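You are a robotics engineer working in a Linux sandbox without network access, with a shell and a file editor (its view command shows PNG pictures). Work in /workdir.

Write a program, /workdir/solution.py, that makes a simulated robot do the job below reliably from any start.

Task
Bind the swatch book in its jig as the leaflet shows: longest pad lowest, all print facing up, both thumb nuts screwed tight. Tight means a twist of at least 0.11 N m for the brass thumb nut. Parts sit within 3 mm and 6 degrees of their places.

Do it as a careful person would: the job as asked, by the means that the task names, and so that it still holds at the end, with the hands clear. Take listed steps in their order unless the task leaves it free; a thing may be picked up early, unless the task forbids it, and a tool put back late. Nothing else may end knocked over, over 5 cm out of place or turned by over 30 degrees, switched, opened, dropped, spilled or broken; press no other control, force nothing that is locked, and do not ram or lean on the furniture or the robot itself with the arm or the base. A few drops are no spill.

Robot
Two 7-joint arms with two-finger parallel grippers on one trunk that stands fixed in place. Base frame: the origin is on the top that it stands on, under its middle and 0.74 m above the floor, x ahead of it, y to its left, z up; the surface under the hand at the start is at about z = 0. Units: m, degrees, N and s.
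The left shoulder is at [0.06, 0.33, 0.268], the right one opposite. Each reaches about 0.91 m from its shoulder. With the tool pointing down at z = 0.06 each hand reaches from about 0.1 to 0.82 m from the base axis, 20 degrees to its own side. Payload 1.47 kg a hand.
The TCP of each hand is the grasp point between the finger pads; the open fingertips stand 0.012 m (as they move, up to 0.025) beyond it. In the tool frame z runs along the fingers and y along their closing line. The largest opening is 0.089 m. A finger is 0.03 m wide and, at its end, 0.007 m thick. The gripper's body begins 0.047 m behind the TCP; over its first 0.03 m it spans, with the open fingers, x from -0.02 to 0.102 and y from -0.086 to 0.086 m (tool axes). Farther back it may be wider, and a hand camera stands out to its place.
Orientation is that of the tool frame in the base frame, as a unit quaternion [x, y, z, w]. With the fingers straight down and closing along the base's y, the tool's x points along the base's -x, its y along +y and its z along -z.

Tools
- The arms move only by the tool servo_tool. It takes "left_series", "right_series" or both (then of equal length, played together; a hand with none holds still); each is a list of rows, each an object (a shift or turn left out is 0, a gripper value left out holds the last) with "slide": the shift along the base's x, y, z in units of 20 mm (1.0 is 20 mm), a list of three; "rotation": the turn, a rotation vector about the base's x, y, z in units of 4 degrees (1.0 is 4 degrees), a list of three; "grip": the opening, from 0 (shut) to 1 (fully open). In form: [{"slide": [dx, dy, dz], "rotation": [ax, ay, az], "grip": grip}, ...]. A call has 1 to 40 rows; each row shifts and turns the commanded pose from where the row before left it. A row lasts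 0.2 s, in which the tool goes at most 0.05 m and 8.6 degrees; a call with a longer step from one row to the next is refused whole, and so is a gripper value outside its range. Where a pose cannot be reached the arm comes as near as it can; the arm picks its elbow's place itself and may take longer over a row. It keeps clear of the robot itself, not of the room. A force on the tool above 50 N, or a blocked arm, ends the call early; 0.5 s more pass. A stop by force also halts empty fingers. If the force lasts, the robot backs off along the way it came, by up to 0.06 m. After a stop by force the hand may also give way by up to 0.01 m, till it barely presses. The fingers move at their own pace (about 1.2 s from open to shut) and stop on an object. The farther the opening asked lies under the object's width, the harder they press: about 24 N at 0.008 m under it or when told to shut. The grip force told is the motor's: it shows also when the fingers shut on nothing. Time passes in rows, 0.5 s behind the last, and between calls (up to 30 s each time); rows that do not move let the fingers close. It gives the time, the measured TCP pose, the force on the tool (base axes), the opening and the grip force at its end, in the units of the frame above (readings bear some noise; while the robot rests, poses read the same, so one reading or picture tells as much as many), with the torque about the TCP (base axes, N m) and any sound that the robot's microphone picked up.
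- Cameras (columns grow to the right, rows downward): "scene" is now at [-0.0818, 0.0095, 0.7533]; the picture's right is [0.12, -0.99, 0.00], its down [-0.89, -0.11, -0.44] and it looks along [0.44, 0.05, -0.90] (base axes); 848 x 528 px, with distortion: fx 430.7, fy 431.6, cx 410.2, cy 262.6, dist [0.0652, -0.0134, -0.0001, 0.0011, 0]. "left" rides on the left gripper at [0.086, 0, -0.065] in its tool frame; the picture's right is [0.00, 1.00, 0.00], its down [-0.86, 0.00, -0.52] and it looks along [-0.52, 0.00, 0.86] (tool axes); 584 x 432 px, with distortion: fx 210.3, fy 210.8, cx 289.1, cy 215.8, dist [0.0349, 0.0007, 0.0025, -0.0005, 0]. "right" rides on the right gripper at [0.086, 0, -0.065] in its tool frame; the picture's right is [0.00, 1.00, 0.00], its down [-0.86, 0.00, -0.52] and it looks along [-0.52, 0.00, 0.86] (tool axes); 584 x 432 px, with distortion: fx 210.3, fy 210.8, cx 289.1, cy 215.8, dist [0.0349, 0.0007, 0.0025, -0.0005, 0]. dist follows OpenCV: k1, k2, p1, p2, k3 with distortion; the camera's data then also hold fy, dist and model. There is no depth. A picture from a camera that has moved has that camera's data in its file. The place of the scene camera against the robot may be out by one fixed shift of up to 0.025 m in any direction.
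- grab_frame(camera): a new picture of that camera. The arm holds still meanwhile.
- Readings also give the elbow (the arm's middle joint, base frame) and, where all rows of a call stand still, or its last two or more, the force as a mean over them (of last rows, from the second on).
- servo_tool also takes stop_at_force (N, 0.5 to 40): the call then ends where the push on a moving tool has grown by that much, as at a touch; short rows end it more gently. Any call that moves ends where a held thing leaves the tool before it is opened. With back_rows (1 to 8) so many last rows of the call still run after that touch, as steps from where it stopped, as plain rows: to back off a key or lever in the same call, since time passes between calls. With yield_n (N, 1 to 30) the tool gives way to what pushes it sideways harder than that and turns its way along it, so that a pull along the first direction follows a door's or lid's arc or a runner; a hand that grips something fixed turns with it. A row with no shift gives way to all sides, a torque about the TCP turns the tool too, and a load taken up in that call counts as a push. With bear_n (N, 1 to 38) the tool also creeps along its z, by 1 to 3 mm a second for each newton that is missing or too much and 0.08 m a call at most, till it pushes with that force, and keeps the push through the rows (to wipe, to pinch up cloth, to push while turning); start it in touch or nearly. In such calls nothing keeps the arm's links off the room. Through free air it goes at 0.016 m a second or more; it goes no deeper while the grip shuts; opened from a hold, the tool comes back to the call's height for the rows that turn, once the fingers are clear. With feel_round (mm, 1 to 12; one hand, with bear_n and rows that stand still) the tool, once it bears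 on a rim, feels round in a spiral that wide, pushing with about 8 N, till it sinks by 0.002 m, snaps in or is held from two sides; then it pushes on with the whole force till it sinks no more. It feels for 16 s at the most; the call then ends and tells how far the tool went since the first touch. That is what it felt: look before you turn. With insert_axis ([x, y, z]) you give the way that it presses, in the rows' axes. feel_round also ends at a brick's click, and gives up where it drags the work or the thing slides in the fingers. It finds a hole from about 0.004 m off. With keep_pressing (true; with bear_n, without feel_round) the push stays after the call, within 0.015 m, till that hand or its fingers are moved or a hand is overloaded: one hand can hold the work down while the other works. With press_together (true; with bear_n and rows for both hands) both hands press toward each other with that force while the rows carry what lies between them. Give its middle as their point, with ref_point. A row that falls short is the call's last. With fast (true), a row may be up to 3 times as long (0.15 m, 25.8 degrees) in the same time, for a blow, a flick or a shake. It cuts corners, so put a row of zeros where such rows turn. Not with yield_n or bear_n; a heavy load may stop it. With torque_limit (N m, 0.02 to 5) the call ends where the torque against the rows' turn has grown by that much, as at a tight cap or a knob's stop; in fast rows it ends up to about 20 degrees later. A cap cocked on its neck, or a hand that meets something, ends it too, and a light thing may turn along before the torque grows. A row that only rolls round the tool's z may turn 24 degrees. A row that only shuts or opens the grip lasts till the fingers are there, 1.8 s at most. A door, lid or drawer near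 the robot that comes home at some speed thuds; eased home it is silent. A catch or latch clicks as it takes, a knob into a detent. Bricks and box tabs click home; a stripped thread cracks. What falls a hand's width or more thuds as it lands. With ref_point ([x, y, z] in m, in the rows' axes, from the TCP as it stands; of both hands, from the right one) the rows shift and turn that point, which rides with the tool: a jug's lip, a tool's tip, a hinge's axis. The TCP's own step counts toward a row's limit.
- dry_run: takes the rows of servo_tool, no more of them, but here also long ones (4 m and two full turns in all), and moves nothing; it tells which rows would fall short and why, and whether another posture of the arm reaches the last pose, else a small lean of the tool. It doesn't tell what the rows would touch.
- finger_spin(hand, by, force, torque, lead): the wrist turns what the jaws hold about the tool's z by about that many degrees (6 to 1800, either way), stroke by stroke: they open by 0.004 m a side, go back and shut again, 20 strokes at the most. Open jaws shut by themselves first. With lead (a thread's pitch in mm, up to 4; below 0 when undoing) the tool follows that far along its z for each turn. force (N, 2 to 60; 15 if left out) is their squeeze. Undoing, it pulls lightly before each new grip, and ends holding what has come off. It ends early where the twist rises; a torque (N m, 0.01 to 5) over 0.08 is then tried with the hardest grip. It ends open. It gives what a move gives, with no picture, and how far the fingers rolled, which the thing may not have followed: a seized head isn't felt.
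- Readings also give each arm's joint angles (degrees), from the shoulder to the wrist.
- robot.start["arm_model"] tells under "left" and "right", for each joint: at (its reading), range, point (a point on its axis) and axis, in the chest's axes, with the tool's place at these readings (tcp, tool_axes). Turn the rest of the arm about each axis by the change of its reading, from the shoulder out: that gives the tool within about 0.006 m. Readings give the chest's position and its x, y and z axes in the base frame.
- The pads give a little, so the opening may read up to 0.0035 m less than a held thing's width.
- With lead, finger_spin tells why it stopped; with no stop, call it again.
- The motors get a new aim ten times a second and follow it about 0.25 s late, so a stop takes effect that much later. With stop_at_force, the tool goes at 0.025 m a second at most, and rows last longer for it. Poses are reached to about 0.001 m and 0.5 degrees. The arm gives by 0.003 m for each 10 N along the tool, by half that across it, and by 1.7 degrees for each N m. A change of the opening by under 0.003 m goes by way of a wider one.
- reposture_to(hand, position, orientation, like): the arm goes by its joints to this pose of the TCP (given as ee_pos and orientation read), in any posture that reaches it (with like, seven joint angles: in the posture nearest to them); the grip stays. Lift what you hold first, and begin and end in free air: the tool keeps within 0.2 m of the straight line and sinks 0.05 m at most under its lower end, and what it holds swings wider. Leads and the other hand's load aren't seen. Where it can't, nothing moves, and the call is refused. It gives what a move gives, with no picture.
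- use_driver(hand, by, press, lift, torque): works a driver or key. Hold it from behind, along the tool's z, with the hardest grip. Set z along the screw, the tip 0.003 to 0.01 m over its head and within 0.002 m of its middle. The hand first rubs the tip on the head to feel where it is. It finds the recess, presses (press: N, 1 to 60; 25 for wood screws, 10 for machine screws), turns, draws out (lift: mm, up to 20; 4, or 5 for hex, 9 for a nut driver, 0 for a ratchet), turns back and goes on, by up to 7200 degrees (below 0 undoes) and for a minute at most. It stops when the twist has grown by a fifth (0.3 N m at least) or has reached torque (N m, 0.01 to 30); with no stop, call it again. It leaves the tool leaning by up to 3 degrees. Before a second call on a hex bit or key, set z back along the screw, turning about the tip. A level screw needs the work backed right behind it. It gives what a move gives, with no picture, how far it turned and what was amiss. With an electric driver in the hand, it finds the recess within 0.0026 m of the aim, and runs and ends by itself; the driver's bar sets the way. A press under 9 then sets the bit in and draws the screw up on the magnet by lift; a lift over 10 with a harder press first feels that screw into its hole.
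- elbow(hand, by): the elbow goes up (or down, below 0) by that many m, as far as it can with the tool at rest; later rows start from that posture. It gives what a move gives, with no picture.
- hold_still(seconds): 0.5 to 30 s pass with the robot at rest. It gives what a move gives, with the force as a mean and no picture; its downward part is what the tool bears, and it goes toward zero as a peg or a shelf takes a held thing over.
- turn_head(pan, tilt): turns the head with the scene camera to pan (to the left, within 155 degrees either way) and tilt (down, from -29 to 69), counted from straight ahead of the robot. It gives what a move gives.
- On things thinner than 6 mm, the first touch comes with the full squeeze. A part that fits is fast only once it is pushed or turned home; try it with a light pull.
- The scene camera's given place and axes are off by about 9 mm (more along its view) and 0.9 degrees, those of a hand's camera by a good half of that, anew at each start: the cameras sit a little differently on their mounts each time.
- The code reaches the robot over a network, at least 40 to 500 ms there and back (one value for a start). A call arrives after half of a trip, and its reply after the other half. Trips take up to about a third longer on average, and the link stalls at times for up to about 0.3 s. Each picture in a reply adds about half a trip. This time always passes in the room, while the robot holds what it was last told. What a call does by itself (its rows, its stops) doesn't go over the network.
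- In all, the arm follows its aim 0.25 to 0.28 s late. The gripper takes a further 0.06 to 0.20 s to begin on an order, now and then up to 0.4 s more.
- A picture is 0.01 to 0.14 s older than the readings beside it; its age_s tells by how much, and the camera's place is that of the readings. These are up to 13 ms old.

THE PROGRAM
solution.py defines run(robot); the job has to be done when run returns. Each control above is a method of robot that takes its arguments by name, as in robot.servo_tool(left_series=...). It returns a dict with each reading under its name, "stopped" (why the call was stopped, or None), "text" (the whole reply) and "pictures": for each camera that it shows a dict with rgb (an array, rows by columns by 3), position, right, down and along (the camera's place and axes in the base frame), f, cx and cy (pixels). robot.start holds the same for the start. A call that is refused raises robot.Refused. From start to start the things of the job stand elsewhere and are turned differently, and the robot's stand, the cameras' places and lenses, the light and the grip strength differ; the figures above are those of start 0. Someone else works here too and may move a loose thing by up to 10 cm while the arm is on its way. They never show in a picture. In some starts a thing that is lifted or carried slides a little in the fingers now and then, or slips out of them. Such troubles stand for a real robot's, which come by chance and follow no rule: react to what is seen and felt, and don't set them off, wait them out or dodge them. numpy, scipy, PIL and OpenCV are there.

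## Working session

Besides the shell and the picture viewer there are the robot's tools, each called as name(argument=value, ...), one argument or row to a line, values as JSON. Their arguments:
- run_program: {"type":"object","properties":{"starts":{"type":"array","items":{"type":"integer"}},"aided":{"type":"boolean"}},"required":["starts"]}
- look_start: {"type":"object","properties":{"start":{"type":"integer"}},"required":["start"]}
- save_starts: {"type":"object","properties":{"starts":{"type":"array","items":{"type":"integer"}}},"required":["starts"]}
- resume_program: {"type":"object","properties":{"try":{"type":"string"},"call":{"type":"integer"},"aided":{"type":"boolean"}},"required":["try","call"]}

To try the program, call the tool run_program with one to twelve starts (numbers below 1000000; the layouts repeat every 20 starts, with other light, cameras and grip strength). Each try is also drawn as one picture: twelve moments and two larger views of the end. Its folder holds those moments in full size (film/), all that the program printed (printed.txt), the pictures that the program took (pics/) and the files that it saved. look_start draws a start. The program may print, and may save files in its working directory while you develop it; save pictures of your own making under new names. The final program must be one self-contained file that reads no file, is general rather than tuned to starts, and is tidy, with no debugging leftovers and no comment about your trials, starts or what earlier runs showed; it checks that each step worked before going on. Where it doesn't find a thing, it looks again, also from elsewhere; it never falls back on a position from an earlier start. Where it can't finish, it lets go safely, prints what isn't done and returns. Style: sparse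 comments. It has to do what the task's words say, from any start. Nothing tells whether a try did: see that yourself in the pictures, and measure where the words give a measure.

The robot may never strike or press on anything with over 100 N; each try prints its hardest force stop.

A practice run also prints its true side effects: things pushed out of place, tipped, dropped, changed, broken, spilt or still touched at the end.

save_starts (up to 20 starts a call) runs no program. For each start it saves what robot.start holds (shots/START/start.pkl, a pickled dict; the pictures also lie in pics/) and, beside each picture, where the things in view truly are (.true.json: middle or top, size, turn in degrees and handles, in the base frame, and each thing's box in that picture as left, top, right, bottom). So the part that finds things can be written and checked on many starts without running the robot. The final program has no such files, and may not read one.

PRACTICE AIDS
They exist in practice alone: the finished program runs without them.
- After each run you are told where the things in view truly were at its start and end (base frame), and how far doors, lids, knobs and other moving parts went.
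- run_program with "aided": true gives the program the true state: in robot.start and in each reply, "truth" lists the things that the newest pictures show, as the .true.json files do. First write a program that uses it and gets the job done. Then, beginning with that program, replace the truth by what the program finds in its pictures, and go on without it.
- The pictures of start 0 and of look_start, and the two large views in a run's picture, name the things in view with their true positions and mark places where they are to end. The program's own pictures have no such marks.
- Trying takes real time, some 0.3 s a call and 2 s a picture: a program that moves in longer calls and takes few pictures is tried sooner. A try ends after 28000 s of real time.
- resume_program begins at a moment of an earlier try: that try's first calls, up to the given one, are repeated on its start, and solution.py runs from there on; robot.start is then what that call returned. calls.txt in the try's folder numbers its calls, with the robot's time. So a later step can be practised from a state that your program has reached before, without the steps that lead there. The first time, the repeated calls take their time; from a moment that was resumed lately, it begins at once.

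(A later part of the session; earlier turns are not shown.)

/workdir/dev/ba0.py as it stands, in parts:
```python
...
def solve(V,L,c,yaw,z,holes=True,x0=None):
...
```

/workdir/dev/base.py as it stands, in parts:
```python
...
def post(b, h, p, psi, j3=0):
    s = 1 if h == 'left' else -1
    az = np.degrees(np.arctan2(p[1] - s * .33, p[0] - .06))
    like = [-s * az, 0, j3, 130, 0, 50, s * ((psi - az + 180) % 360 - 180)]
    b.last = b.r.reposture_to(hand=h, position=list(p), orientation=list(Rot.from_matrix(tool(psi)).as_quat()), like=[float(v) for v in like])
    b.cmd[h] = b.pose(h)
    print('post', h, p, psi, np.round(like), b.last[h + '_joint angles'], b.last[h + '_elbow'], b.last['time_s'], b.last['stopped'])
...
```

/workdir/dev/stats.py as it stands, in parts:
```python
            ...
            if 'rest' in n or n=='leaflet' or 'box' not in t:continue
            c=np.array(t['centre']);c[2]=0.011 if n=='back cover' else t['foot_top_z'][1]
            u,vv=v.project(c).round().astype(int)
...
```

View /workdir/v/a.png

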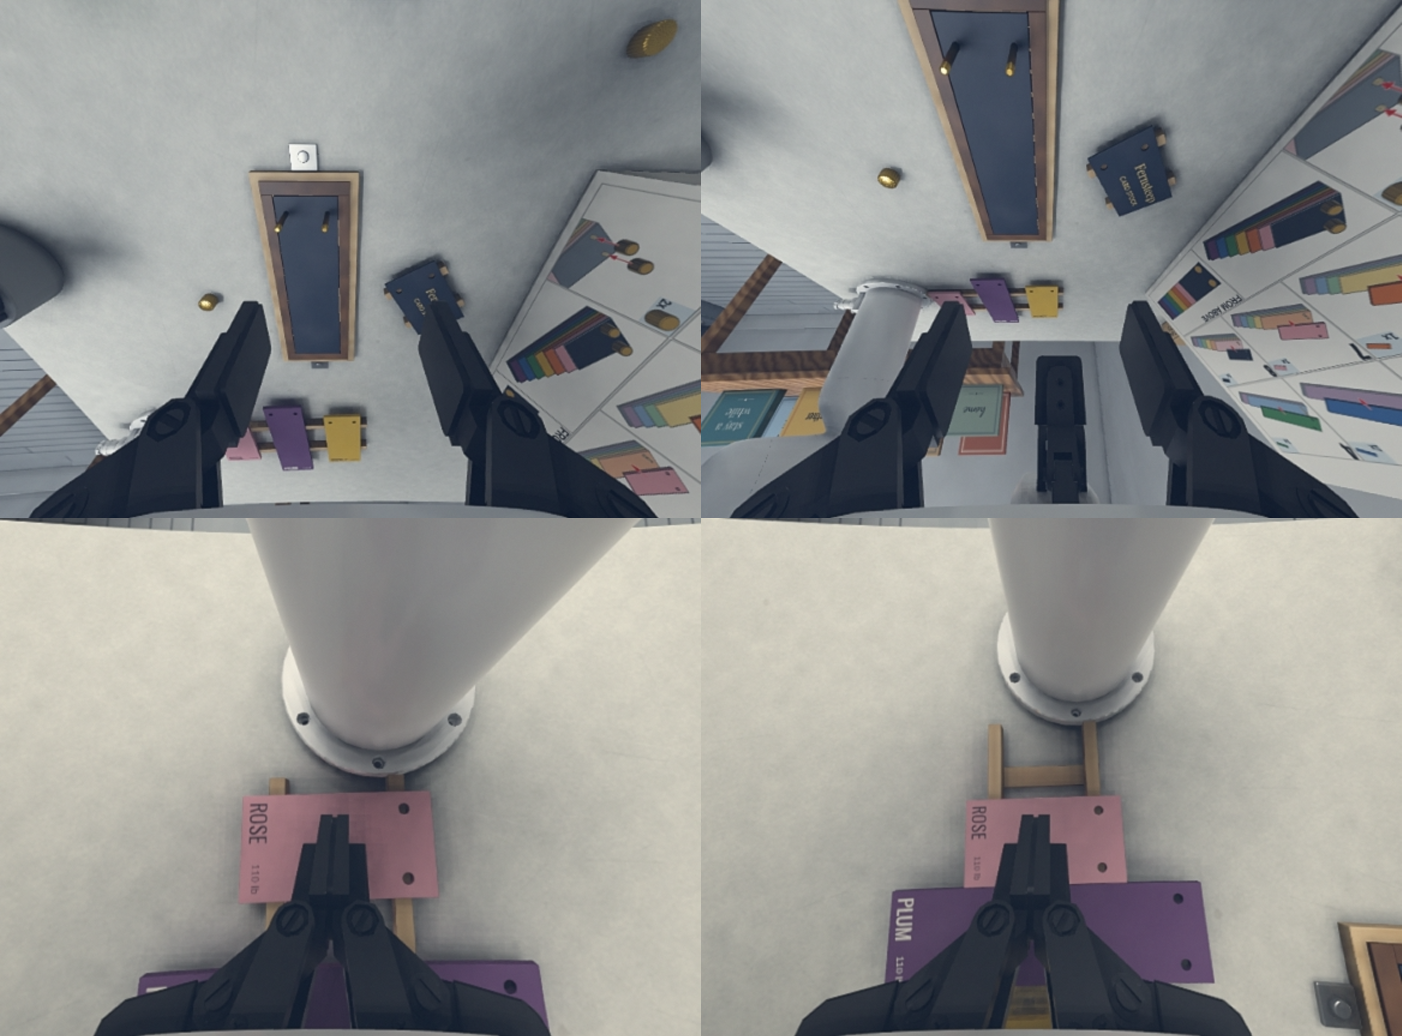

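```bash
cd /workdir; mkdir -p src; cat > src/1_vision.py <<'EOF'
"""Binds the swatch book: six pads and the front cover go on the posts, then both thumb nuts are screwed tight."""
from collections import namedtuple
from functools import cached_property

import cv2
import numpy as np
from scipy.spatial.transform import Rotation

# A plate's frame lies on its top face midway between the holes; x points to the near end.
Plate = namedtuple('Plate', 'name length thickness hue saturation')
PLATES = [
    Plate('purple pad', 0.204, 0.0045, 270, 0.34),
    Plate('blue pad', 0.185, 0.0045, 215, 0.56),
    Plate('green pad', 0.166, 0.0045, 151, 0.38),
    Plate('yellow pad', 0.147, 0.0045, 42, 0.56),
    Plate('orange pad', 0.128, 0.0045, 19, 0.56),
    Plate('pink pad', 0.109, 0.0045, 340, 0.24),
    Plate('front cover', 0.090, 0.003, 219, 0.35),
]
BACK_COVER = Plate('back cover', 0.210, 0.003, 219, 0.35)
WIDTH, HOLE_INSET, HOLE_SIDE, HOLE_RADIUS = 0.058, 0.016, 0.019, 0.0032
REST_TOP, BACK_COVER_TOP, POST_LENGTH = 0.012, 0.011, 0.037
POST_TIP = [(0.0025, -0.007), (0.0025, -0.0008), (0.0017, 0.0)]
NUT_HEIGHT, NUT_WIDTH = 0.013, 0.0165
NUT_PROFILE = [(0.0082, 0.0), (0.0082, 0.0122), (0.0074, NUT_HEIGHT)]


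def pose(shift=(0, 0, 0), turn=(0, 0, 0)):
    """A 4x4 pose from a shift in m and a rotation vector in degrees."""
    T = np.eye(4)
    T[:3, :3] = Rotation.from_rotvec(turn, degrees=True).as_matrix()
    T[:3, 3] = shift
    return T


def level(x, y, z, yaw):
    return pose((x, y, z), (0, 0, yaw))


def apply(T, points):
    return np.asarray(points, float) @ T[:3, :3].T + T[:3, 3]


def turn_of(T):
    return Rotation.from_matrix(T[:3, :3]).as_rotvec(degrees=True)


def bearing(vector):
    return np.degrees(np.arctan2(vector[1], vector[0]))


def yaw_of(T):
    return bearing(T[:, 0])


def tilt_of(T):
    return np.degrees(np.arccos(min(1.0, abs(T[2, 2]))))


def wrap(angle):
    return (angle + 180) % 360 - 180


def heading(angle):
    return np.array([np.cos(np.radians(angle)), np.sin(np.radians(angle))])


def ramp(value, low, high):
    return np.clip((value - low) / (high - low), 0, 1)


def middle_of(plate):
    return np.array([HOLE_INSET - plate.length / 2, 0, 0])


def corners_of(plate):
    tail = HOLE_INSET - plate.length
    return np.array([[x, y * WIDTH / 2, 0] for x, y in ((HOLE_INSET, -1), (HOLE_INSET, 1), (tail, 1), (tail, -1))])


def sample(image, pixels):
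    pixels = pixels.astype(np.float32)
    return cv2.remap(image, pixels[..., 0], pixels[..., 1], cv2.INTER_LINEAR, borderMode=cv2.BORDER_REPLICATE)


class View:
    """A picture and its camera; mount is the camera's true pose against the one that the robot gives."""

    def __init__(self, picture, mount=np.eye(4)):
        self.rgb = picture['rgb']
        self.size = np.array(self.rgb.shape[1::-1])
        self.given = pose(picture['position'])
        u, _, vt = np.linalg.svd(np.array([picture['right'], picture['down'], picture['along']], float).T)
        self.given[:3, :3] = u @ vt
        self.camera = self.given @ mount
        self.focal = np.array([picture['f'], picture.get('fy', picture['f'])])
        self.centre = np.array([picture['cx'], picture['cy']])
        self.dist = np.array(picture.get('dist', np.zeros(5)), float)
        self.likenesses = {}

    def project(self, points):
        c = (np.asarray(points) - self.camera[:3, 3]) @ self.camera[:3, :3]
        x, y = (np.clip(c[..., i] / np.maximum(c[..., 2], 1e-3), -1.7, 1.7) for i in (0, 1))
        k1, k2, p1, p2, k3 = self.dist
        r2 = x * x + y * y
        gain = 1 + r2 * (k1 + r2 * (k2 + r2 * k3))
        bent = np.stack([x * gain + 2 * p1 * x * y + p2 * (r2 + 2 * x * x),
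                         y * gain + p1 * (r2 + 2 * y * y) + 2 * p2 * x * y], -1)
        return bent * self.focal + self.centre

    def on_plane(self, pixels, z):
        bent = (np.asarray(pixels, float).reshape(-1, 1, 2) - self.centre) / self.focal
        xy = cv2.undistortPoints(bent, np.eye(3), self.dist).reshape(-1, 2)
        rays = np.c_[xy, np.ones(len(xy))] @ self.camera[:3, :3].T
        return self.camera[:3, 3] + rays * ((z - self.camera[2, 3]) / np.minimum(rays[:, 2], -1e-3))[:, None]

    def shows(self, pixels, margin=4):
        return np.all((pixels > margin) & (pixels < self.size - 1 - margin), axis=-1)

    @cached_property
    def colour(self):
        """The picture scaled so that the table is white."""
        image = cv2.GaussianBlur(self.rgb.astype(np.float32), (0, 0), 0.6)
        some = image[::4, ::4].reshape(-1, 3)
        some = some[some.mean(1) >= np.percentile(some.mean(1), 55)]
        white = np.ones(3)
        for limit in (0.22, 0.1, 0.06):
            ratio = some / white + 1e-6
            tint = np.ptp(ratio, axis=1) / ratio.mean(1)
            white = np.median(some[tint <= max(limit, np.percentile(tint, 20))], axis=0)
        return (image / np.maximum(white, 1)).astype(np.float32)

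    @cached_property
    def hsv(self):
        return cv2.split(cv2.cvtColor(self.colour, cv2.COLOR_RGB2HSV))

    @cached_property
    def gold(self):
        return self.colour[..., :2].mean(2, keepdims=True) - self.colour[..., 2:]

    @cached_property
    def brass(self):
        hue, saturation, _ = self.hsv
        return (ramp(abs(wrap(hue - 41)), 22, 12) * ramp(saturation, 0.12, 0.36)).astype(np.float32)

    def likeness(self, plate):
        """How much each pixel has the plate's colour, from 0 to 1."""
        if plate not in self.likenesses:
            hue, saturation, value = self.hsv
            like = ramp(abs(wrap(hue - plate.hue)), 20, 9) * ramp(saturation / plate.saturation, 0.5, 0.8)
            if 'cover' in plate.name:
                like *= ramp(saturation, 0.54, 0.46) * ramp(value, 0.75, 0.65)
            elif 'blue' in plate.name:
                like *= ramp(saturation, 0.36, 0.48)
            self.likenesses[plate] = like.astype(np.float32)
        return self.likenesses[plate]


# Points of a model, where their edges lie in the picture, the outward normals there, and whether each was found.
Edges = namedtuple('Edges', 'points pixels normals found group')


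def trace(view, image, like, pixels, normals, reach, contrast=0.9):
    """The likeliest edge along each normal: steep, with the thing's colour inside and another outside."""
    steps = np.arange(-reach - 3.5, reach + 3.6, 0.5)
    lines = pixels[:, None] + steps[:, None] * normals[:, None]
    profile = sample(image, lines).reshape(*lines.shape[:2], -1)
    alike = sample(like, lines)
    slope = np.linalg.norm(profile[:, 7:-5] - profile[:, 5:-7], axis=2)
    before, here, after = slope[:, :-2], slope[:, 1:-1], slope[:, 2:]
    inner, outer, steps = alike[:, 2:-12], alike[:, 12:-2], steps[7:-7]
    score = np.sqrt(here) * ((here >= before) & (here > after) & (here > 0.015)) * (0.1 + inner) * (1 - contrast * outer)
    best = np.arange(len(pixels)), (score / (1 + (steps / (2 * reach)) ** 2)).argmax(1)
    bend = np.minimum(before[best] - 2 * here[best] + after[best], -1e-6)
    offset = steps[best[1]] + np.clip(0.25 * (before[best] - after[best]) / bend, -0.5, 0.5)
    return pixels + offset[:, None] * normals, score[best] > 0


def rim_edges(view, T, plate, points, outward, reach, group, contrast=0.9):
    pixels = view.project(apply(T, points))
    along = view.project(apply(T, points + 1e-4 * np.cross(outward, [0, 0, 1]))) - pixels
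    normals = along[:, ::-1] * [1, -1] / np.maximum(np.linalg.norm(along, axis=1, keepdims=True), 1e-9)
    normals *= np.sign(((view.project(apply(T, points + 1e-4 * outward)) - pixels) * normals).sum(1))[:, None]
    keep = view.shows(pixels)
    if not keep.any():
        return []
    measured, found = trace(view, view.colour, view.likeness(plate), pixels[keep], normals[keep], reach, contrast)
    return [Edges(points[keep], measured, normals[keep], found, group)]


def plate_edges(view, T, plate, reach, holes=True):
    eye = apply(np.linalg.inv(T), view.camera[:3, 3])
    corners = corners_of(plate)
    edges = []
    for a, b, group in zip(corners, np.roll(corners, -1, 0), ('head', 'side', 'tail', 'side')):
        outward = np.cross(b - a, [0, 0, 1]) / np.linalg.norm(b - a)
        points = a + np.linspace(0.04, 0.96, 30 if group == 'side' else 18)[:, None] * (b - a)
        if (eye - a) @ outward > 0 and plate != BACK_COVER:
            points[:, 2] -= plate.thickness
        contrast = 0.5 if 'cover' in plate.name else 0.9
        edges += rim_edges(view, T, plate, points, np.tile(outward, (len(points), 1)), reach, group, contrast)
    if holes and reach <= 2.5:
        ring = np.array([[*heading(a), 0] for a in range(0, 360, 18)])
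        points = np.vstack([[0, side * HOLE_SIDE, 0] + HOLE_RADIUS * ring for side in (-1, 1)])
        edges += rim_edges(view, T, plate, points, -np.vstack([ring, ring]), min(reach, 1.5), 'holes', 0.0)
    return edges


def brass_edges(view, T, profile, centre, reach, group, open_foot=False):
    """The silhouette of an upright turned brass piece, given by its (radius, height) rings."""
    solid = np.array([[*(radius * heading(a)), z] for radius, z in profile for a in range(0, 360, 12)]) + centre
    flat = view.project(apply(T, solid))
    if not view.shows(flat).all():
        return []
    hull = cv2.convexHull(flat.astype(np.float32), returnPoints=False).ravel()
    foot = solid[:, 2] == solid[:, 2].min()
    points, normals = [], []
    for i, j in zip(hull, np.roll(hull, -1)):
        length = np.linalg.norm(flat[j] - flat[i])
        if length < 0.05 or open_foot and foot[i] and foot[j]:
            continue
        normal = (flat[j] - flat[i])[::-1] * [1, -1] / length
        count = max(1, int(length / 1.5))
        for share in (np.arange(count) + 0.5) / count:
            points.append(solid[i] + share * (solid[j] - solid[i]))
            normals.append(normal * np.sign(normal @ (flat[i] - flat.mean(0))))
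    if not points:
        return []
    points, normals = np.array(points), np.array(normals)
    measured, found = trace(view, view.gold, view.brass, view.project(apply(T, points)), normals, reach)
    return [Edges(points, measured, normals, found, group)]


def jig_edges(view, T, reach):
    edges = plate_edges(view, T, BACK_COVER, reach, holes=False)
    for side in (-1, 1) if reach <= 4 else ():
        edges += brass_edges(view, T, POST_TIP, [0, side * HOLE_SIDE, POST_LENGTH], reach, 'posts', open_foot=True)
    return edges


def nut_edges(view, T, reach):
    return brass_edges(view, T, NUT_PROFILE, [0, 0, 0], reach, 'nut')


# support: for each group of edges, the share that lies where the fitted model has it.
Fit = namedtuple('Fit', 'pose support mount')


def fit(views, edges_of, start, slack, reaches, calibrate=False):
    """Moves a model from start, by about slack (m, degrees; own axes), till its edges meet those in the views."""
    mount = np.linalg.inv(views[0].given) @ views[0].camera
    sigma = np.r_[slack, 0.4, [0.006] * 3, [1.0] * 3][:13 if calibrate else 7]
    x = np.zeros(len(sigma))

    def unpack(x):
        v = x * sigma
        moved = mount @ pose(v[7:10], v[10:13]) if calibrate else mount
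        for view in views:
            view.camera = view.given @ moved
        return start @ pose(v[:3], v[3:6]), v[6], moved

    def misses(x, traced):
        T, swell, _ = unpack(x)
        return np.concatenate([((view.project(apply(T, e.points)) - e.pixels) * e.normals).sum(1) + swell
                               for view, e in traced])

    for reach in reaches:
        T = unpack(x)[0]
        traced = [(view, e) for view in views for e in edges_of(view, T, reach)]
        if not traced:
            return Fit(start, {}, unpack(0 * x)[2])
        found = np.concatenate([e.found for _, e in traced])
        for scale in (0.6, 0.3, 0.2, 0.2):
            miss = misses(x, traced)
            slopes = np.array([misses(x + step, traced) - miss for step in np.eye(len(x)) * 1e-3]).T / 1e-3
            weights = found / (1 + (miss / (scale * reach)) ** 2) / max(0.8, 0.4 * reach) ** 2
            x = x - np.linalg.solve(slopes.T * weights @ slopes + np.eye(len(x)), slopes.T @ (weights * miss) + x)
    good = found & (abs(misses(x, traced)) < 0.8)
    groups = np.concatenate([[e.group] * len(e.points) for _, e in traced])
    T, _, moved = unpack(x)
    return Fit(T, {str(g): float(good[groups == g].mean()) for g in np.unique(groups)}, moved)


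def outlines(view, mask, z):
    """The outlines of a mask's patches, laid on the plane at height z, each with its pixels."""
    contours, _ = cv2.findContours(mask.astype(np.uint8), cv2.RETR_EXTERNAL, cv2.CHAIN_APPROX_NONE)
    for contour in contours:
        if len(contour) >= 8:
            xy = view.on_plane(contour, z)[:, :2]
            if np.abs(xy).max() < 1.0:
                yield xy.astype(np.float32), contour


# score: 1 for a whole thing of the right size, less for a piece of one.
Sighting = namedtuple('Sighting', 'score xy yaw')


def sight_plates(view, plate, z):
    mask = cv2.morphologyEx((view.likeness(plate) > 0.5).astype(np.uint8), cv2.MORPH_OPEN, np.ones((3, 3)))
    sightings = []
    for xy, _ in outlines(view, mask, z):
        centre, (length, width), yaw = cv2.minAreaRect(xy)
        if length < width:
            length, width, yaw = width, length, yaw + 90
        area = cv2.contourArea(xy)
        if area > 0.12 * plate.length * WIDTH and length < plate.length + 0.04 and width < WIDTH + 0.035:
            misfit = abs(length / plate.length - 1) + abs(width / WIDTH - 1) / 2 + (1 - area / (length * width))
            sightings.append(Sighting(1 / (1 + 2 * misfit), np.array(centre), yaw))
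    return sorted(sightings, key=lambda s: -s.score)


def sight_nuts(view):
    _, saturation, _ = view.hsv
    mask = cv2.morphologyEx((view.brass > 0.7).astype(np.uint8), cv2.MORPH_CLOSE, np.ones((3, 3)))
    sightings = []
    for xy, contour in outlines(view, mask, NUT_HEIGHT / 2):
        centre, sides, _ = cv2.minAreaRect(xy)
        patch = cv2.drawContours(np.zeros_like(mask), [contour], 0, 1, -1) > 0
        depth = np.percentile(saturation[patch], 85)
        if 0.008 < min(sides) < 0.024 and max(sides) < 0.04 and depth > 0.36:
            score = min(1.0, depth / 0.5) / (1 + 3 * abs(min(sides) / NUT_WIDTH - 1))
            sightings.append(Sighting(score, np.array(centre), 0.0))
    return sorted(sightings, key=lambda s: -s.score)
EOF
cat > dev/t1.py <<'EOF'
import pickle,glob,time,json
exec(open('src/1_vision.py').read())
np.set_printoptions(suppress=True,linewidth=200,precision=2)
def load(pat,m=np.eye(4)):
    out=[]
    for f in sorted(glob.glob(pat)):
        cam,r,last=pickle.load(open(f,'rb'));out.append(View(r['pictures'][cam],m))
    return out
def show(n,F): print(n,F.pose[:3,3]*1e3,turn_of(np.linalg.inv(level(0,0,0,round(yaw_of(F.pose))))@F.pose),round(yaw_of(F.pose)),{k:round(v,2) for k,v in F.support.items()},F.mount[:3,3]*1e3,turn_of(F.mount))
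if __name__=='__main__':
    Y=load('runs/004_start0/yel*.pkl');yp=PLATES[3]
    T0=level(.329,-.184,.0165,109)@pose(-middle_of(yp))
    t=time.time();F=fit(Y,lambda v,T,r:plate_edges(v,T,yp,r),T0,[.005,.005,.0001,.05,.05,3],[10,6,4,2.5,2,1.5],True);show('yel',F);print(time.time()-t)
    J0=level(.31,.159,.011,90)
    for idx in [range(12),[0,1,2,3,7],[0,1,3,6,7],[0,3,4,6],[0,2,5,7]]:
        V=load('runs/004_start0/cal*.pkl');V=[V[i] for i in idx]
        G=fit(V,jig_edges,J0,[.005,.005,.0001,.05,.05,3],[10,6,4,2.5,2,1.5],True);show('jig',G)
    for m in (F.mount,):
      for v in load('runs/004_start0/cal*.pkl',m):
        H=fit([v],lambda v,T,r:[e for e in jig_edges(v,T,r) if e.group=='posts'],J0,[.005,.005,.00001,.005,.005,3],[4,2.5,2,1.5])
        K=fit([v],lambda v,T,r:[e for e in jig_edges(v,T,r) if e.group!='posts'],J0,[.005,.005,.00001,.005,.005,3],[4,2.5,2,1.5])
        print(H.pose[:2,3]*1e3,round(yaw_of(H.pose),2),H.support,K.pose[:2,3]*1e3,round(yaw_of(K.pose),2),{k:round(v,2) for k,v in K.support.items()})
EOF
python3 dev/t1.py
```

```text
yel [ 309.81 -130.55   16.53] [-0.  -0.  -0.1] 109 {'head': 0.7, 'holes': 1.0, 'side': 0.93, 'tail': 0.94} [1.91 0.47 0.89] [-0.55 -0.21 -0.03]
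0.4508059024810791
jig [309.71 158.5   10.91] [-0.01  0.05 -0.1 ] 90 {'head': 0.77, 'posts': 0.62, 'side': 0.68, 'tail': 1.0} [2.19 0.83 1.66] [-0.57 -0.26  0.04]
jig [309.53 158.39  11.  ] [-0.01  0.04  0.09] 90 {'head': 0.88, 'posts': 0.67, 'side': 0.73, 'tail': 1.0} [1.84 0.98 1.76] [-0.55 -0.17 -0.09]
jig [309.71 158.56  11.  ] [-0.02  0.03 -0.2 ] 90 {'head': 0.87, 'posts': 0.58, 'side': 0.7, 'tail': 1.0} [2.44 0.83 1.73] [-0.54 -0.37  0.18]
jig [310.1  158.69  11.  ] [-0.01  0.01  0.49] 90 {'head': 0.92, 'posts': 0.45, 'side': 0.74, 'tail': 1.0} [2.46 0.26 1.57] [-0.65 -0.03 -0.44]
jig [309.63 158.2   11.  ] [-0.01  0.05  0.07] 90 {'head': 0.57, 'posts': 0.61, 'side': 0.74, 'tail': 1.0} [1.84 0.84 1.14] [-0.59 -0.19 -0.08]
[309.48 158.39] 90.23 {'posts': 1.0} [309.98 157.9 ] 89.95 {'head': 1.0, 'side': 0.75, 'tail': 1.0}
[309.45 158.69] 89.7 {'posts': 1.0} [309.9 159. ] 89.76 {'head': 1.0, 'side': 0.7, 'tail': 1.0}
[309.54 158.44] 90.52 {'posts': 1.0} [309.05 158.95] 90.1 {'head': 1.0, 'side': 0.78, 'tail': 1.0}
[309.41 158.9 ] 89.97 {'posts': 1.0} [309.72 159.14] 89.85 {'head': 1.0, 'side': 0.73, 'tail': 1.0}
[309.47 158.49] 90.03 {'posts': 0.6666666666666666} [309.81 157.79] 90.03 {'head': 0.83, 'side': 0.98, 'tail': 1.0}
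[309.49 158.44] 89.62 {'posts': 0.7272727272727273} [309.21 158.69] 90.11 {'head': 0.78, 'side': 0.88, 'tail': 1.0}
[309.64 158.69] 89.76 {'posts': 0.975609756097561} [309.87 159.1 ] 90.01 {'head': 0.94, 'side': 0.67, 'tail': 1.0}
[309.8  158.56] 89.96 {'posts': 0.6829268292682927} [310.28 157.88] 90.06 {'head': 0.72, 'side': 0.92, 'tail': 1.0}
[309.58 158.57] 89.97 {'posts': 1.0} [309.98 158.1 ] 89.9 {'head': 0.78, 'side': 0.77, 'tail': 1.0}
[309.74 159.21] 90.21 {'posts': 0.9272727272727272} [308.96 159.62] 90.05 {'head': 1.0, 'side': 0.73, 'tail': 1.0}
[309.97 158.78] 89.94 {'posts': 0.9761904761904762} [310.17 159.03] 89.78 {'head': 1.0, 'side': 0.82, 'tail': 1.0}
[309.26 158.74] 90.07 {'posts': 0.9767441860465116} [308.94 159.02] 90.01 {'head': 1.0, 'side': 0.93, 'tail': 1.0}
```

```bash
cd /workdir; python3 - <<'EOF'
s=open('src/1_vision.py').read()
s=s.replace("""    measured, found = trace(view, view.colour, view.likeness(plate), pixels[keep], normals[keep], reach, contrast)
""","""    image = view.gold if plate == BACK_COVER else view.colour
    measured, found = trace(view, image, view.likeness(plate), pixels[keep], normals[keep], reach, contrast)
""")
s=s.replace("""    sigma = np.r_[slack, 0.4, [0.006] * 3, [1.0] * 3][:13 if calibrate else 7]""","""    sigma = np.r_[slack, 0.4, 0.4, [0.006] * 3, [1.0] * 3][:14 if calibrate else 8]""")
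s=s.replace("mount @ pose(v[7:10], v[10:13])","mount @ pose(v[8:11], v[11:14])").replace("v[3:6]), v[6], moved","v[3:6]), v[6:8], moved")
s=s.replace("""        return np.concatenate([((view.project(apply(T, e.points)) - e.pixels) * e.normals).sum(1) + swell
                               for view, e in traced])""","""        return np.concatenate([((view.project(apply(T, e.points)) - e.pixels) * e.normals).sum(1)
                               + swell[int(e.group in ('posts', 'holes'))] for view, e in traced])""")
open('src/1_vision.py','w').write(s)
EOF
cat >> dev/t1.py <<'EOF'
    for v in load('runs/004_start0/pur*.pkl',F.mount):
        tool=v.given@np.linalg.inv(np.block([[Rotation.from_euler('xyz',[-31.12,0,90],degrees=True).as_matrix(),np.array([[.086],[0],[-.065]])],[np.zeros((1,3)),np.ones((1,1))]]))
        T0=tool@pose((.086,0,.0176),(180,0,0))
        if tool[2,3]>0.095: T0=level(.244,-.213,.0165,109)@pose(-middle_of(PLATES[0]))
        H=fit([v],lambda v,T,r:plate_edges(v,T,PLATES[0],r),T0,[.005,.005,.003,2,3,3],[10,6,4,2.5,2,1.5])
        I=pose((0,0,0),(180,0,0))@np.linalg.inv(tool)@H.pose
        print('inhand',I[:3,3]*1e3,turn_of(I),'world',H.pose[:3,3]*1e3,{k:round(v,2) for k,v in H.support.items()})
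EOF
python3 dev/t1.py | cut -c1-170 | sed -n '1,7p;20,30p'
```

```text
yel [ 309.83 -130.51   16.54] [-0.   -0.02 -0.08] 109 {'head': 0.87, 'holes': 1.0, 'side': 0.95, 'tail': 0.94} [1.88 0.52 1.19] [-0.5  -0.18 -0.03]
0.7729582786560059
jig [309.57 158.5   10.87] [ 0.02 -0.01 -0.03] 90 {'head': 0.95, 'posts': 0.88, 'side': 0.96, 'tail': 1.0} [1.96 0.22 1.35] [-0.65 -0.2  -0.01]
jig [309.54 158.34  11.  ] [ 0.01  0.02 -0.01] 90 {'head': 0.99, 'posts': 0.91, 'side': 0.97, 'tail': 1.0} [1.95 0.31 1.28] [-0.67 -0.18 -0.03]
jig [309.58 158.32  11.  ] [0.01 0.01 0.09] 90 {'head': 0.93, 'posts': 0.89, 'side': 0.97, 'tail': 1.0} [2.06 0.34 1.13] [-0.68 -0.16 -0.14]
jig [309.57 158.44  11.  ] [-0.    0.   -0.06] 90 {'head': 0.89, 'posts': 0.86, 'side': 0.95, 'tail': 1.0} [1.97 0.22 1.09] [-0.69 -0.21  0.01]
jig [309.53 158.41  11.  ] [ 0.01 -0.   -0.01] 90 {'head': 1.0, 'posts': 0.88, 'side': 0.97, 'tail': 1.0} [1.94 0.28 1.07] [-0.64 -0.22 -0.01]
inhand [ 84.15   0.08 -84.59] [-0.02  0.02  0.19] world [ 215.01 -132.71   16.01] {'head': 1.0, 'holes': 1.0, 'side': 0.98, 'tail': 1.0}
inhand [ 84.7   -0.55 -17.38] [-0.26 -0.08  0.18] world [ 215.23 -132.88   16.22] {'head': 1.0, 'holes': 1.0, 'side': 0.97, 'tail': 1.0}
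inhand [ 84.75   0.11 -17.77] [0.09 0.   0.04] world [ 214.77 -132.88   16.03] {'head': 1.0, 'holes': 1.0, 'side': 0.85, 'tail': 1.0}
inhand [ 84.68   0.03 -17.41] [ 0.09 -0.12 -0.01] world [ 216.13 -133.35   73.79] {'head': 1.0, 'holes': 0.88, 'side': 0.83, 'tail': 1.0}
inhand [ 84.68   0.1  -17.64] [ 0.1  -0.04  0.03] world [309.4  157.65  73.86] {'head': 0.83, 'holes': 0.97, 'side': 0.87, 'tail': 1.0}
inhand [ 84.68   0.11 -17.76] [0.2  0.02 0.06] world [308.72 157.18  55.94] {'head': 0.78, 'holes': 0.97, 'side': 0.9, 'tail': 0.89}
```

```bash
cd /workdir; ls; ls src dev runs; cat src/1_vision.py
```

```text
dev
pics
runs
shots
solution.py
src
start0
v
dev:
ba0.py
base.py
cam.py
hard.txt
layouts.pkl
mont.py
stats.py
t1.py

runs:
002_start0
003_start0
004_start0
005_start0
006_start18

src:
1_vision.py
"""Binds the swatch book: six pads and the front cover go on the posts, then both thumb nuts are screwed tight."""
from collections import namedtuple
from functools import cached_property

import cv2
import numpy as np
from scipy.spatial.transform import Rotation

# A plate's frame lies on its top face midway between the holes; x points to the near end.
Plate = namedtuple('Plate', 'name length thickness hue saturation')
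PLATES = [
    Plate('purple pad', 0.204, 0.0045, 270, 0.34),
    Plate('blue pad', 0.185, 0.0045, 215, 0.56),
    Plate('green pad', 0.166, 0.0045, 151, 0.38),
    Plate('yellow pad', 0.147, 0.0045, 42, 0.56),
    Plate('orange pad', 0.128, 0.0045, 19, 0.56),
    Plate('pink pad', 0.109, 0.0045, 340, 0.24),
    Plate('front cover', 0.090, 0.003, 219, 0.35),
]
BACK_COVER = Plate('back cover', 0.210, 0.003, 219, 0.35)
WIDTH, HOLE_INSET, HOLE_SIDE, HOLE_RADIUS = 0.058, 0.016, 0.019, 0.0032
REST_TOP, BACK_COVER_TOP, POST_LENGTH = 0.012, 0.011, 0.037
POST_TIP = [(0.0025, -0.007), (0.0025, -0.0008), (0.0017, 0.0)]
NUT_HEIGHT, NUT_WIDTH = 0.013, 0.0165
NUT_PROFILE = [(0.0082, 0.0), (0.0082, 0.0122), (0.0074, NUT_HEIGHT)]


def pose(shift=(0, 0, 0), turn=(0, 0, 0)):
    """A 4x4 pose from a shift in m and a rotation vector in degrees."""
    T = np.eye(4)
    T[:3, :3] = Rotation.from_rotvec(turn, degrees=True).as_matrix()
    T[:3, 3] = shift
    return T


def level(x, y, z, yaw):
    return pose((x, y, z), (0, 0, yaw))


def apply(T, points):
    return np.asarray(points, float) @ T[:3, :3].T + T[:3, 3]


def turn_of(T):
    return Rotation.from_matrix(T[:3, :3]).as_rotvec(degrees=True)


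def bearing(vector):
    return np.degrees(np.arctan2(vector[1], vector[0]))


def yaw_of(T):
    return bearing(T[:, 0])


def tilt_of(T):
    return np.degrees(np.arccos(min(1.0, abs(T[2, 2]))))


def wrap(angle):
    return (angle + 180) % 360 - 180


def heading(angle):
    return np.array([np.cos(np.radians(angle)), np.sin(np.radians(angle))])


def ramp(value, low, high):
    return np.clip((value - low) / (high - low), 0, 1)


def middle_of(plate):
    return np.array([HOLE_INSET - plate.length / 2, 0, 0])


def corners_of(plate):
    tail = HOLE_INSET - plate.length
    return np.array([[x, y * WIDTH / 2, 0] for x, y in ((HOLE_INSET, -1), (HOLE_INSET, 1), (tail, 1), (tail, -1))])


def sample(image, pixels):
    pixels = pixels.astype(np.float32)
    return cv2.remap(image, pixels[..., 0], pixels[..., 1], cv2.INTER_LINEAR, borderMode=cv2.BORDER_REPLICATE)


class View:
    """A picture and its camera; mount is the camera's true pose against the one that the robot gives."""

    def __init__(self, picture, mount=np.eye(4)):
        self.rgb = picture['rgb']
        self.size = np.array(self.rgb.shape[1::-1])
        self.given = pose(picture['position'])
        u, _, vt = np.linalg.svd(np.array([picture['right'], picture['down'], picture['along']], float).T)
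        self.given[:3, :3] = u @ vt
        self.camera = self.given @ mount
        self.focal = np.array([picture['f'], picture.get('fy', picture['f'])])
        self.centre = np.array([picture['cx'], picture['cy']])
        self.dist = np.array(picture.get('dist', np.zeros(5)), float)
        self.likenesses = {}

    def project(self, points):
        c = (np.asarray(points) - self.camera[:3, 3]) @ self.camera[:3, :3]
        x, y = (np.clip(c[..., i] / np.maximum(c[..., 2], 1e-3), -1.7, 1.7) for i in (0, 1))
        k1, k2, p1, p2, k3 = self.dist
        r2 = x * x + y * y
        gain = 1 + r2 * (k1 + r2 * (k2 + r2 * k3))
        bent = np.stack([x * gain + 2 * p1 * x * y + p2 * (r2 + 2 * x * x),
                         y * gain + p1 * (r2 + 2 * y * y) + 2 * p2 * x * y], -1)
        return bent * self.focal + self.centre

    def on_plane(self, pixels, z):
        bent = (np.asarray(pixels, float).reshape(-1, 1, 2) - self.centre) / self.focal
        xy = cv2.undistortPoints(bent, np.eye(3), self.dist).reshape(-1, 2)
        rays = np.c_[xy, np.ones(len(xy))] @ self.camera[:3, :3].T
        return self.camera[:3, 3] + rays * ((z - self.camera[2, 3]) / np.minimum(rays[:, 2], -1e-3))[:, None]

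    def shows(self, pixels, margin=4):
        return np.all((pixels > margin) & (pixels < self.size - 1 - margin), axis=-1)

    @cached_property
    def colour(self):
        """The picture scaled so that the table is white."""
        image = cv2.GaussianBlur(self.rgb.astype(np.float32), (0, 0), 0.6)
        some = image[::4, ::4].reshape(-1, 3)
        some = some[some.mean(1) >= np.percentile(some.mean(1), 55)]
        white = np.ones(3)
        for limit in (0.22, 0.1, 0.06):
            ratio = some / white + 1e-6
            tint = np.ptp(ratio, axis=1) / ratio.mean(1)
            white = np.median(some[tint <= max(limit, np.percentile(tint, 20))], axis=0)
        return (image / np.maximum(white, 1)).astype(np.float32)

    @cached_property
    def hsv(self):
        return cv2.split(cv2.cvtColor(self.colour, cv2.COLOR_RGB2HSV))

    @cached_property
    def gold(self):
        return self.colour[..., :2].mean(2, keepdims=True) - self.colour[..., 2:]

    @cached_property
    def brass(self):
        hue, saturation, _ = self.hsv
        return (ramp(abs(wrap(hue - 41)), 22, 12) * ramp(saturation, 0.12, 0.36)).astype(np.float32)

    def likeness(self, plate):
        """How much each pixel has the plate's colour, from 0 to 1."""
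        if plate not in self.likenesses:
            hue, saturation, value = self.hsv
            like = ramp(abs(wrap(hue - plate.hue)), 20, 9) * ramp(saturation / plate.saturation, 0.5, 0.8)
            if 'cover' in plate.name:
                like *= ramp(saturation, 0.54, 0.46) * ramp(value, 0.75, 0.65)
            elif 'blue' in plate.name:
                like *= ramp(saturation, 0.36, 0.48)
            self.likenesses[plate] = like.astype(np.float32)
        return self.likenesses[plate]


# Points of a model, where their edges lie in the picture, the outward normals there, and whether each was found.
Edges = namedtuple('Edges', 'points pixels normals found group')


def trace(view, image, like, pixels, normals, reach, contrast=0.9):
    """The likeliest edge along each normal: steep, with the thing's colour inside and another outside."""
    steps = np.arange(-reach - 3.5, reach + 3.6, 0.5)
    lines = pixels[:, None] + steps[:, None] * normals[:, None]
    profile = sample(image, lines).reshape(*lines.shape[:2], -1)
    alike = sample(like, lines)
    slope = np.linalg.norm(profile[:, 7:-5] - profile[:, 5:-7], axis=2)
    before, here, after = slope[:, :-2], slope[:, 1:-1], slope[:, 2:]
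    inner, outer, steps = alike[:, 2:-12], alike[:, 12:-2], steps[7:-7]
    score = np.sqrt(here) * ((here >= before) & (here > after) & (here > 0.015)) * (0.1 + inner) * (1 - contrast * outer)
    best = np.arange(len(pixels)), (score / (1 + (steps / (2 * reach)) ** 2)).argmax(1)
    bend = np.minimum(before[best] - 2 * here[best] + after[best], -1e-6)
    offset = steps[best[1]] + np.clip(0.25 * (before[best] - after[best]) / bend, -0.5, 0.5)
    return pixels + offset[:, None] * normals, score[best] > 0


def rim_edges(view, T, plate, points, outward, reach, group, contrast=0.9):
    pixels = view.project(apply(T, points))
    along = view.project(apply(T, points + 1e-4 * np.cross(outward, [0, 0, 1]))) - pixels
    normals = along[:, ::-1] * [1, -1] / np.maximum(np.linalg.norm(along, axis=1, keepdims=True), 1e-9)
    normals *= np.sign(((view.project(apply(T, points + 1e-4 * outward)) - pixels) * normals).sum(1))[:, None]
    keep = view.shows(pixels)
    if not keep.any():
        return []
    image = view.gold if plate == BACK_COVER else view.colour
    measured, found = trace(view, image, view.likeness(plate), pixels[keep], normals[keep], reach, contrast)
    return [Edges(points[keep], measured, normals[keep], found, group)]


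def plate_edges(view, T, plate, reach, holes=True):
    eye = apply(np.linalg.inv(T), view.camera[:3, 3])
    corners = corners_of(plate)
    edges = []
    for a, b, group in zip(corners, np.roll(corners, -1, 0), ('head', 'side', 'tail', 'side')):
        outward = np.cross(b - a, [0, 0, 1]) / np.linalg.norm(b - a)
        points = a + np.linspace(0.04, 0.96, 30 if group == 'side' else 18)[:, None] * (b - a)
        if (eye - a) @ outward > 0 and plate != BACK_COVER:
            points[:, 2] -= plate.thickness
        contrast = 0.5 if 'cover' in plate.name else 0.9
        edges += rim_edges(view, T, plate, points, np.tile(outward, (len(points), 1)), reach, group, contrast)
    if holes and reach <= 2.5:
        ring = np.array([[*heading(a), 0] for a in range(0, 360, 18)])
        points = np.vstack([[0, side * HOLE_SIDE, 0] + HOLE_RADIUS * ring for side in (-1, 1)])
        edges += rim_edges(view, T, plate, points, -np.vstack([ring, ring]), min(reach, 1.5), 'holes', 0.0)
    return edges


def brass_edges(view, T, profile, centre, reach, group, open_foot=False):
    """The silhouette of an upright turned brass piece, given by its (radius, height) rings."""
    solid = np.array([[*(radius * heading(a)), z] for radius, z in profile for a in range(0, 360, 12)]) + centre
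    flat = view.project(apply(T, solid))
    if not view.shows(flat).all():
        return []
    hull = cv2.convexHull(flat.astype(np.float32), returnPoints=False).ravel()
    foot = solid[:, 2] == solid[:, 2].min()
    points, normals = [], []
    for i, j in zip(hull, np.roll(hull, -1)):
        length = np.linalg.norm(flat[j] - flat[i])
        if length < 0.05 or open_foot and foot[i] and foot[j]:
            continue
        normal = (flat[j] - flat[i])[::-1] * [1, -1] / length
        count = max(1, int(length / 1.5))
        for share in (np.arange(count) + 0.5) / count:
            points.append(solid[i] + share * (solid[j] - solid[i]))
            normals.append(normal * np.sign(normal @ (flat[i] - flat.mean(0))))
    if not points:
        return []
    points, normals = np.array(points), np.array(normals)
    measured, found = trace(view, view.gold, view.brass, view.project(apply(T, points)), normals, reach)
    return [Edges(points, measured, normals, found, group)]


def jig_edges(view, T, reach):
    edges = plate_edges(view, T, BACK_COVER, reach, holes=False)
    for side in (-1, 1) if reach <= 4 else ():
        edges += brass_edges(view, T, POST_TIP, [0, side * HOLE_SIDE, POST_LENGTH], reach, 'posts', open_foot=True)
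    return edges


def nut_edges(view, T, reach):
    return brass_edges(view, T, NUT_PROFILE, [0, 0, 0], reach, 'nut')


# support: for each group of edges, the share that lies where the fitted model has it.
Fit = namedtuple('Fit', 'pose support mount')


def fit(views, edges_of, start, slack, reaches, calibrate=False):
    """Moves a model from start, by about slack (m, degrees; own axes), till its edges meet those in the views."""
    mount = np.linalg.inv(views[0].given) @ views[0].camera
    sigma = np.r_[slack, 0.4, 0.4, [0.006] * 3, [1.0] * 3][:14 if calibrate else 8]
    x = np.zeros(len(sigma))

    def unpack(x):
        v = x * sigma
        moved = mount @ pose(v[8:11], v[11:14]) if calibrate else mount
        for view in views:
            view.camera = view.given @ moved
        return start @ pose(v[:3], v[3:6]), v[6:8], moved

    def misses(x, traced):
        T, swell, _ = unpack(x)
        return np.concatenate([((view.project(apply(T, e.points)) - e.pixels) * e.normals).sum(1)
                               + swell[int(e.group in ('posts', 'holes'))] for view, e in traced])

    for reach in reaches:
        T = unpack(x)[0]
        traced = [(view, e) for view in views for e in edges_of(view, T, reach)]
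        if not traced:
            return Fit(start, {}, unpack(0 * x)[2])
        found = np.concatenate([e.found for _, e in traced])
        for scale in (0.6, 0.3, 0.2, 0.2):
            miss = misses(x, traced)
            slopes = np.array([misses(x + step, traced) - miss for step in np.eye(len(x)) * 1e-3]).T / 1e-3
            weights = found / (1 + (miss / (scale * reach)) ** 2) / max(0.8, 0.4 * reach) ** 2
            x = x - np.linalg.solve(slopes.T * weights @ slopes + np.eye(len(x)), slopes.T @ (weights * miss) + x)
    good = found & (abs(misses(x, traced)) < 0.8)
    groups = np.concatenate([[e.group] * len(e.points) for _, e in traced])
    T, _, moved = unpack(x)
    return Fit(T, {str(g): float(good[groups == g].mean()) for g in np.unique(groups)}, moved)


def outlines(view, mask, z):
    """The outlines of a mask's patches, laid on the plane at height z, each with its pixels."""
    contours, _ = cv2.findContours(mask.astype(np.uint8), cv2.RETR_EXTERNAL, cv2.CHAIN_APPROX_NONE)
    for contour in contours:
        if len(contour) >= 8:
            xy = view.on_plane(contour, z)[:, :2]
            if np.abs(xy).max() < 1.0:
                yield xy.astype(np.float32), contour


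# score: 1 for a whole thing of the right size, less for a piece of one.
Sighting = namedtuple('Sighting', 'score xy yaw')


def sight_plates(view, plate, z):
    mask = cv2.morphologyEx((view.likeness(plate) > 0.5).astype(np.uint8), cv2.MORPH_OPEN, np.ones((3, 3)))
    sightings = []
    for xy, _ in outlines(view, mask, z):
        centre, (length, width), yaw = cv2.minAreaRect(xy)
        if length < width:
            length, width, yaw = width, length, yaw + 90
        area = cv2.contourArea(xy)
        if area > 0.12 * plate.length * WIDTH and length < plate.length + 0.04 and width < WIDTH + 0.035:
            misfit = abs(length / plate.length - 1) + abs(width / WIDTH - 1) / 2 + (1 - area / (length * width))
            sightings.append(Sighting(1 / (1 + 2 * misfit), np.array(centre), yaw))
    return sorted(sightings, key=lambda s: -s.score)


def sight_nuts(view):
    _, saturation, _ = view.hsv
    mask = cv2.morphologyEx((view.brass > 0.7).astype(np.uint8), cv2.MORPH_CLOSE, np.ones((3, 3)))
    sightings = []
    for xy, contour in outlines(view, mask, NUT_HEIGHT / 2):
        centre, sides, _ = cv2.minAreaRect(xy)
        patch = cv2.drawContours(np.zeros_like(mask), [contour], 0, 1, -1) > 0
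        depth = np.percentile(saturation[patch], 85)
        if 0.008 < min(sides) < 0.024 and max(sides) < 0.04 and depth > 0.36:
            score = min(1.0, depth / 0.5) / (1 + 3 * abs(min(sides) / NUT_WIDTH - 1))
            sightings.append(Sighting(score, np.array(centre), 0.0))
    return sorted(sightings, key=lambda s: -s.score)
```

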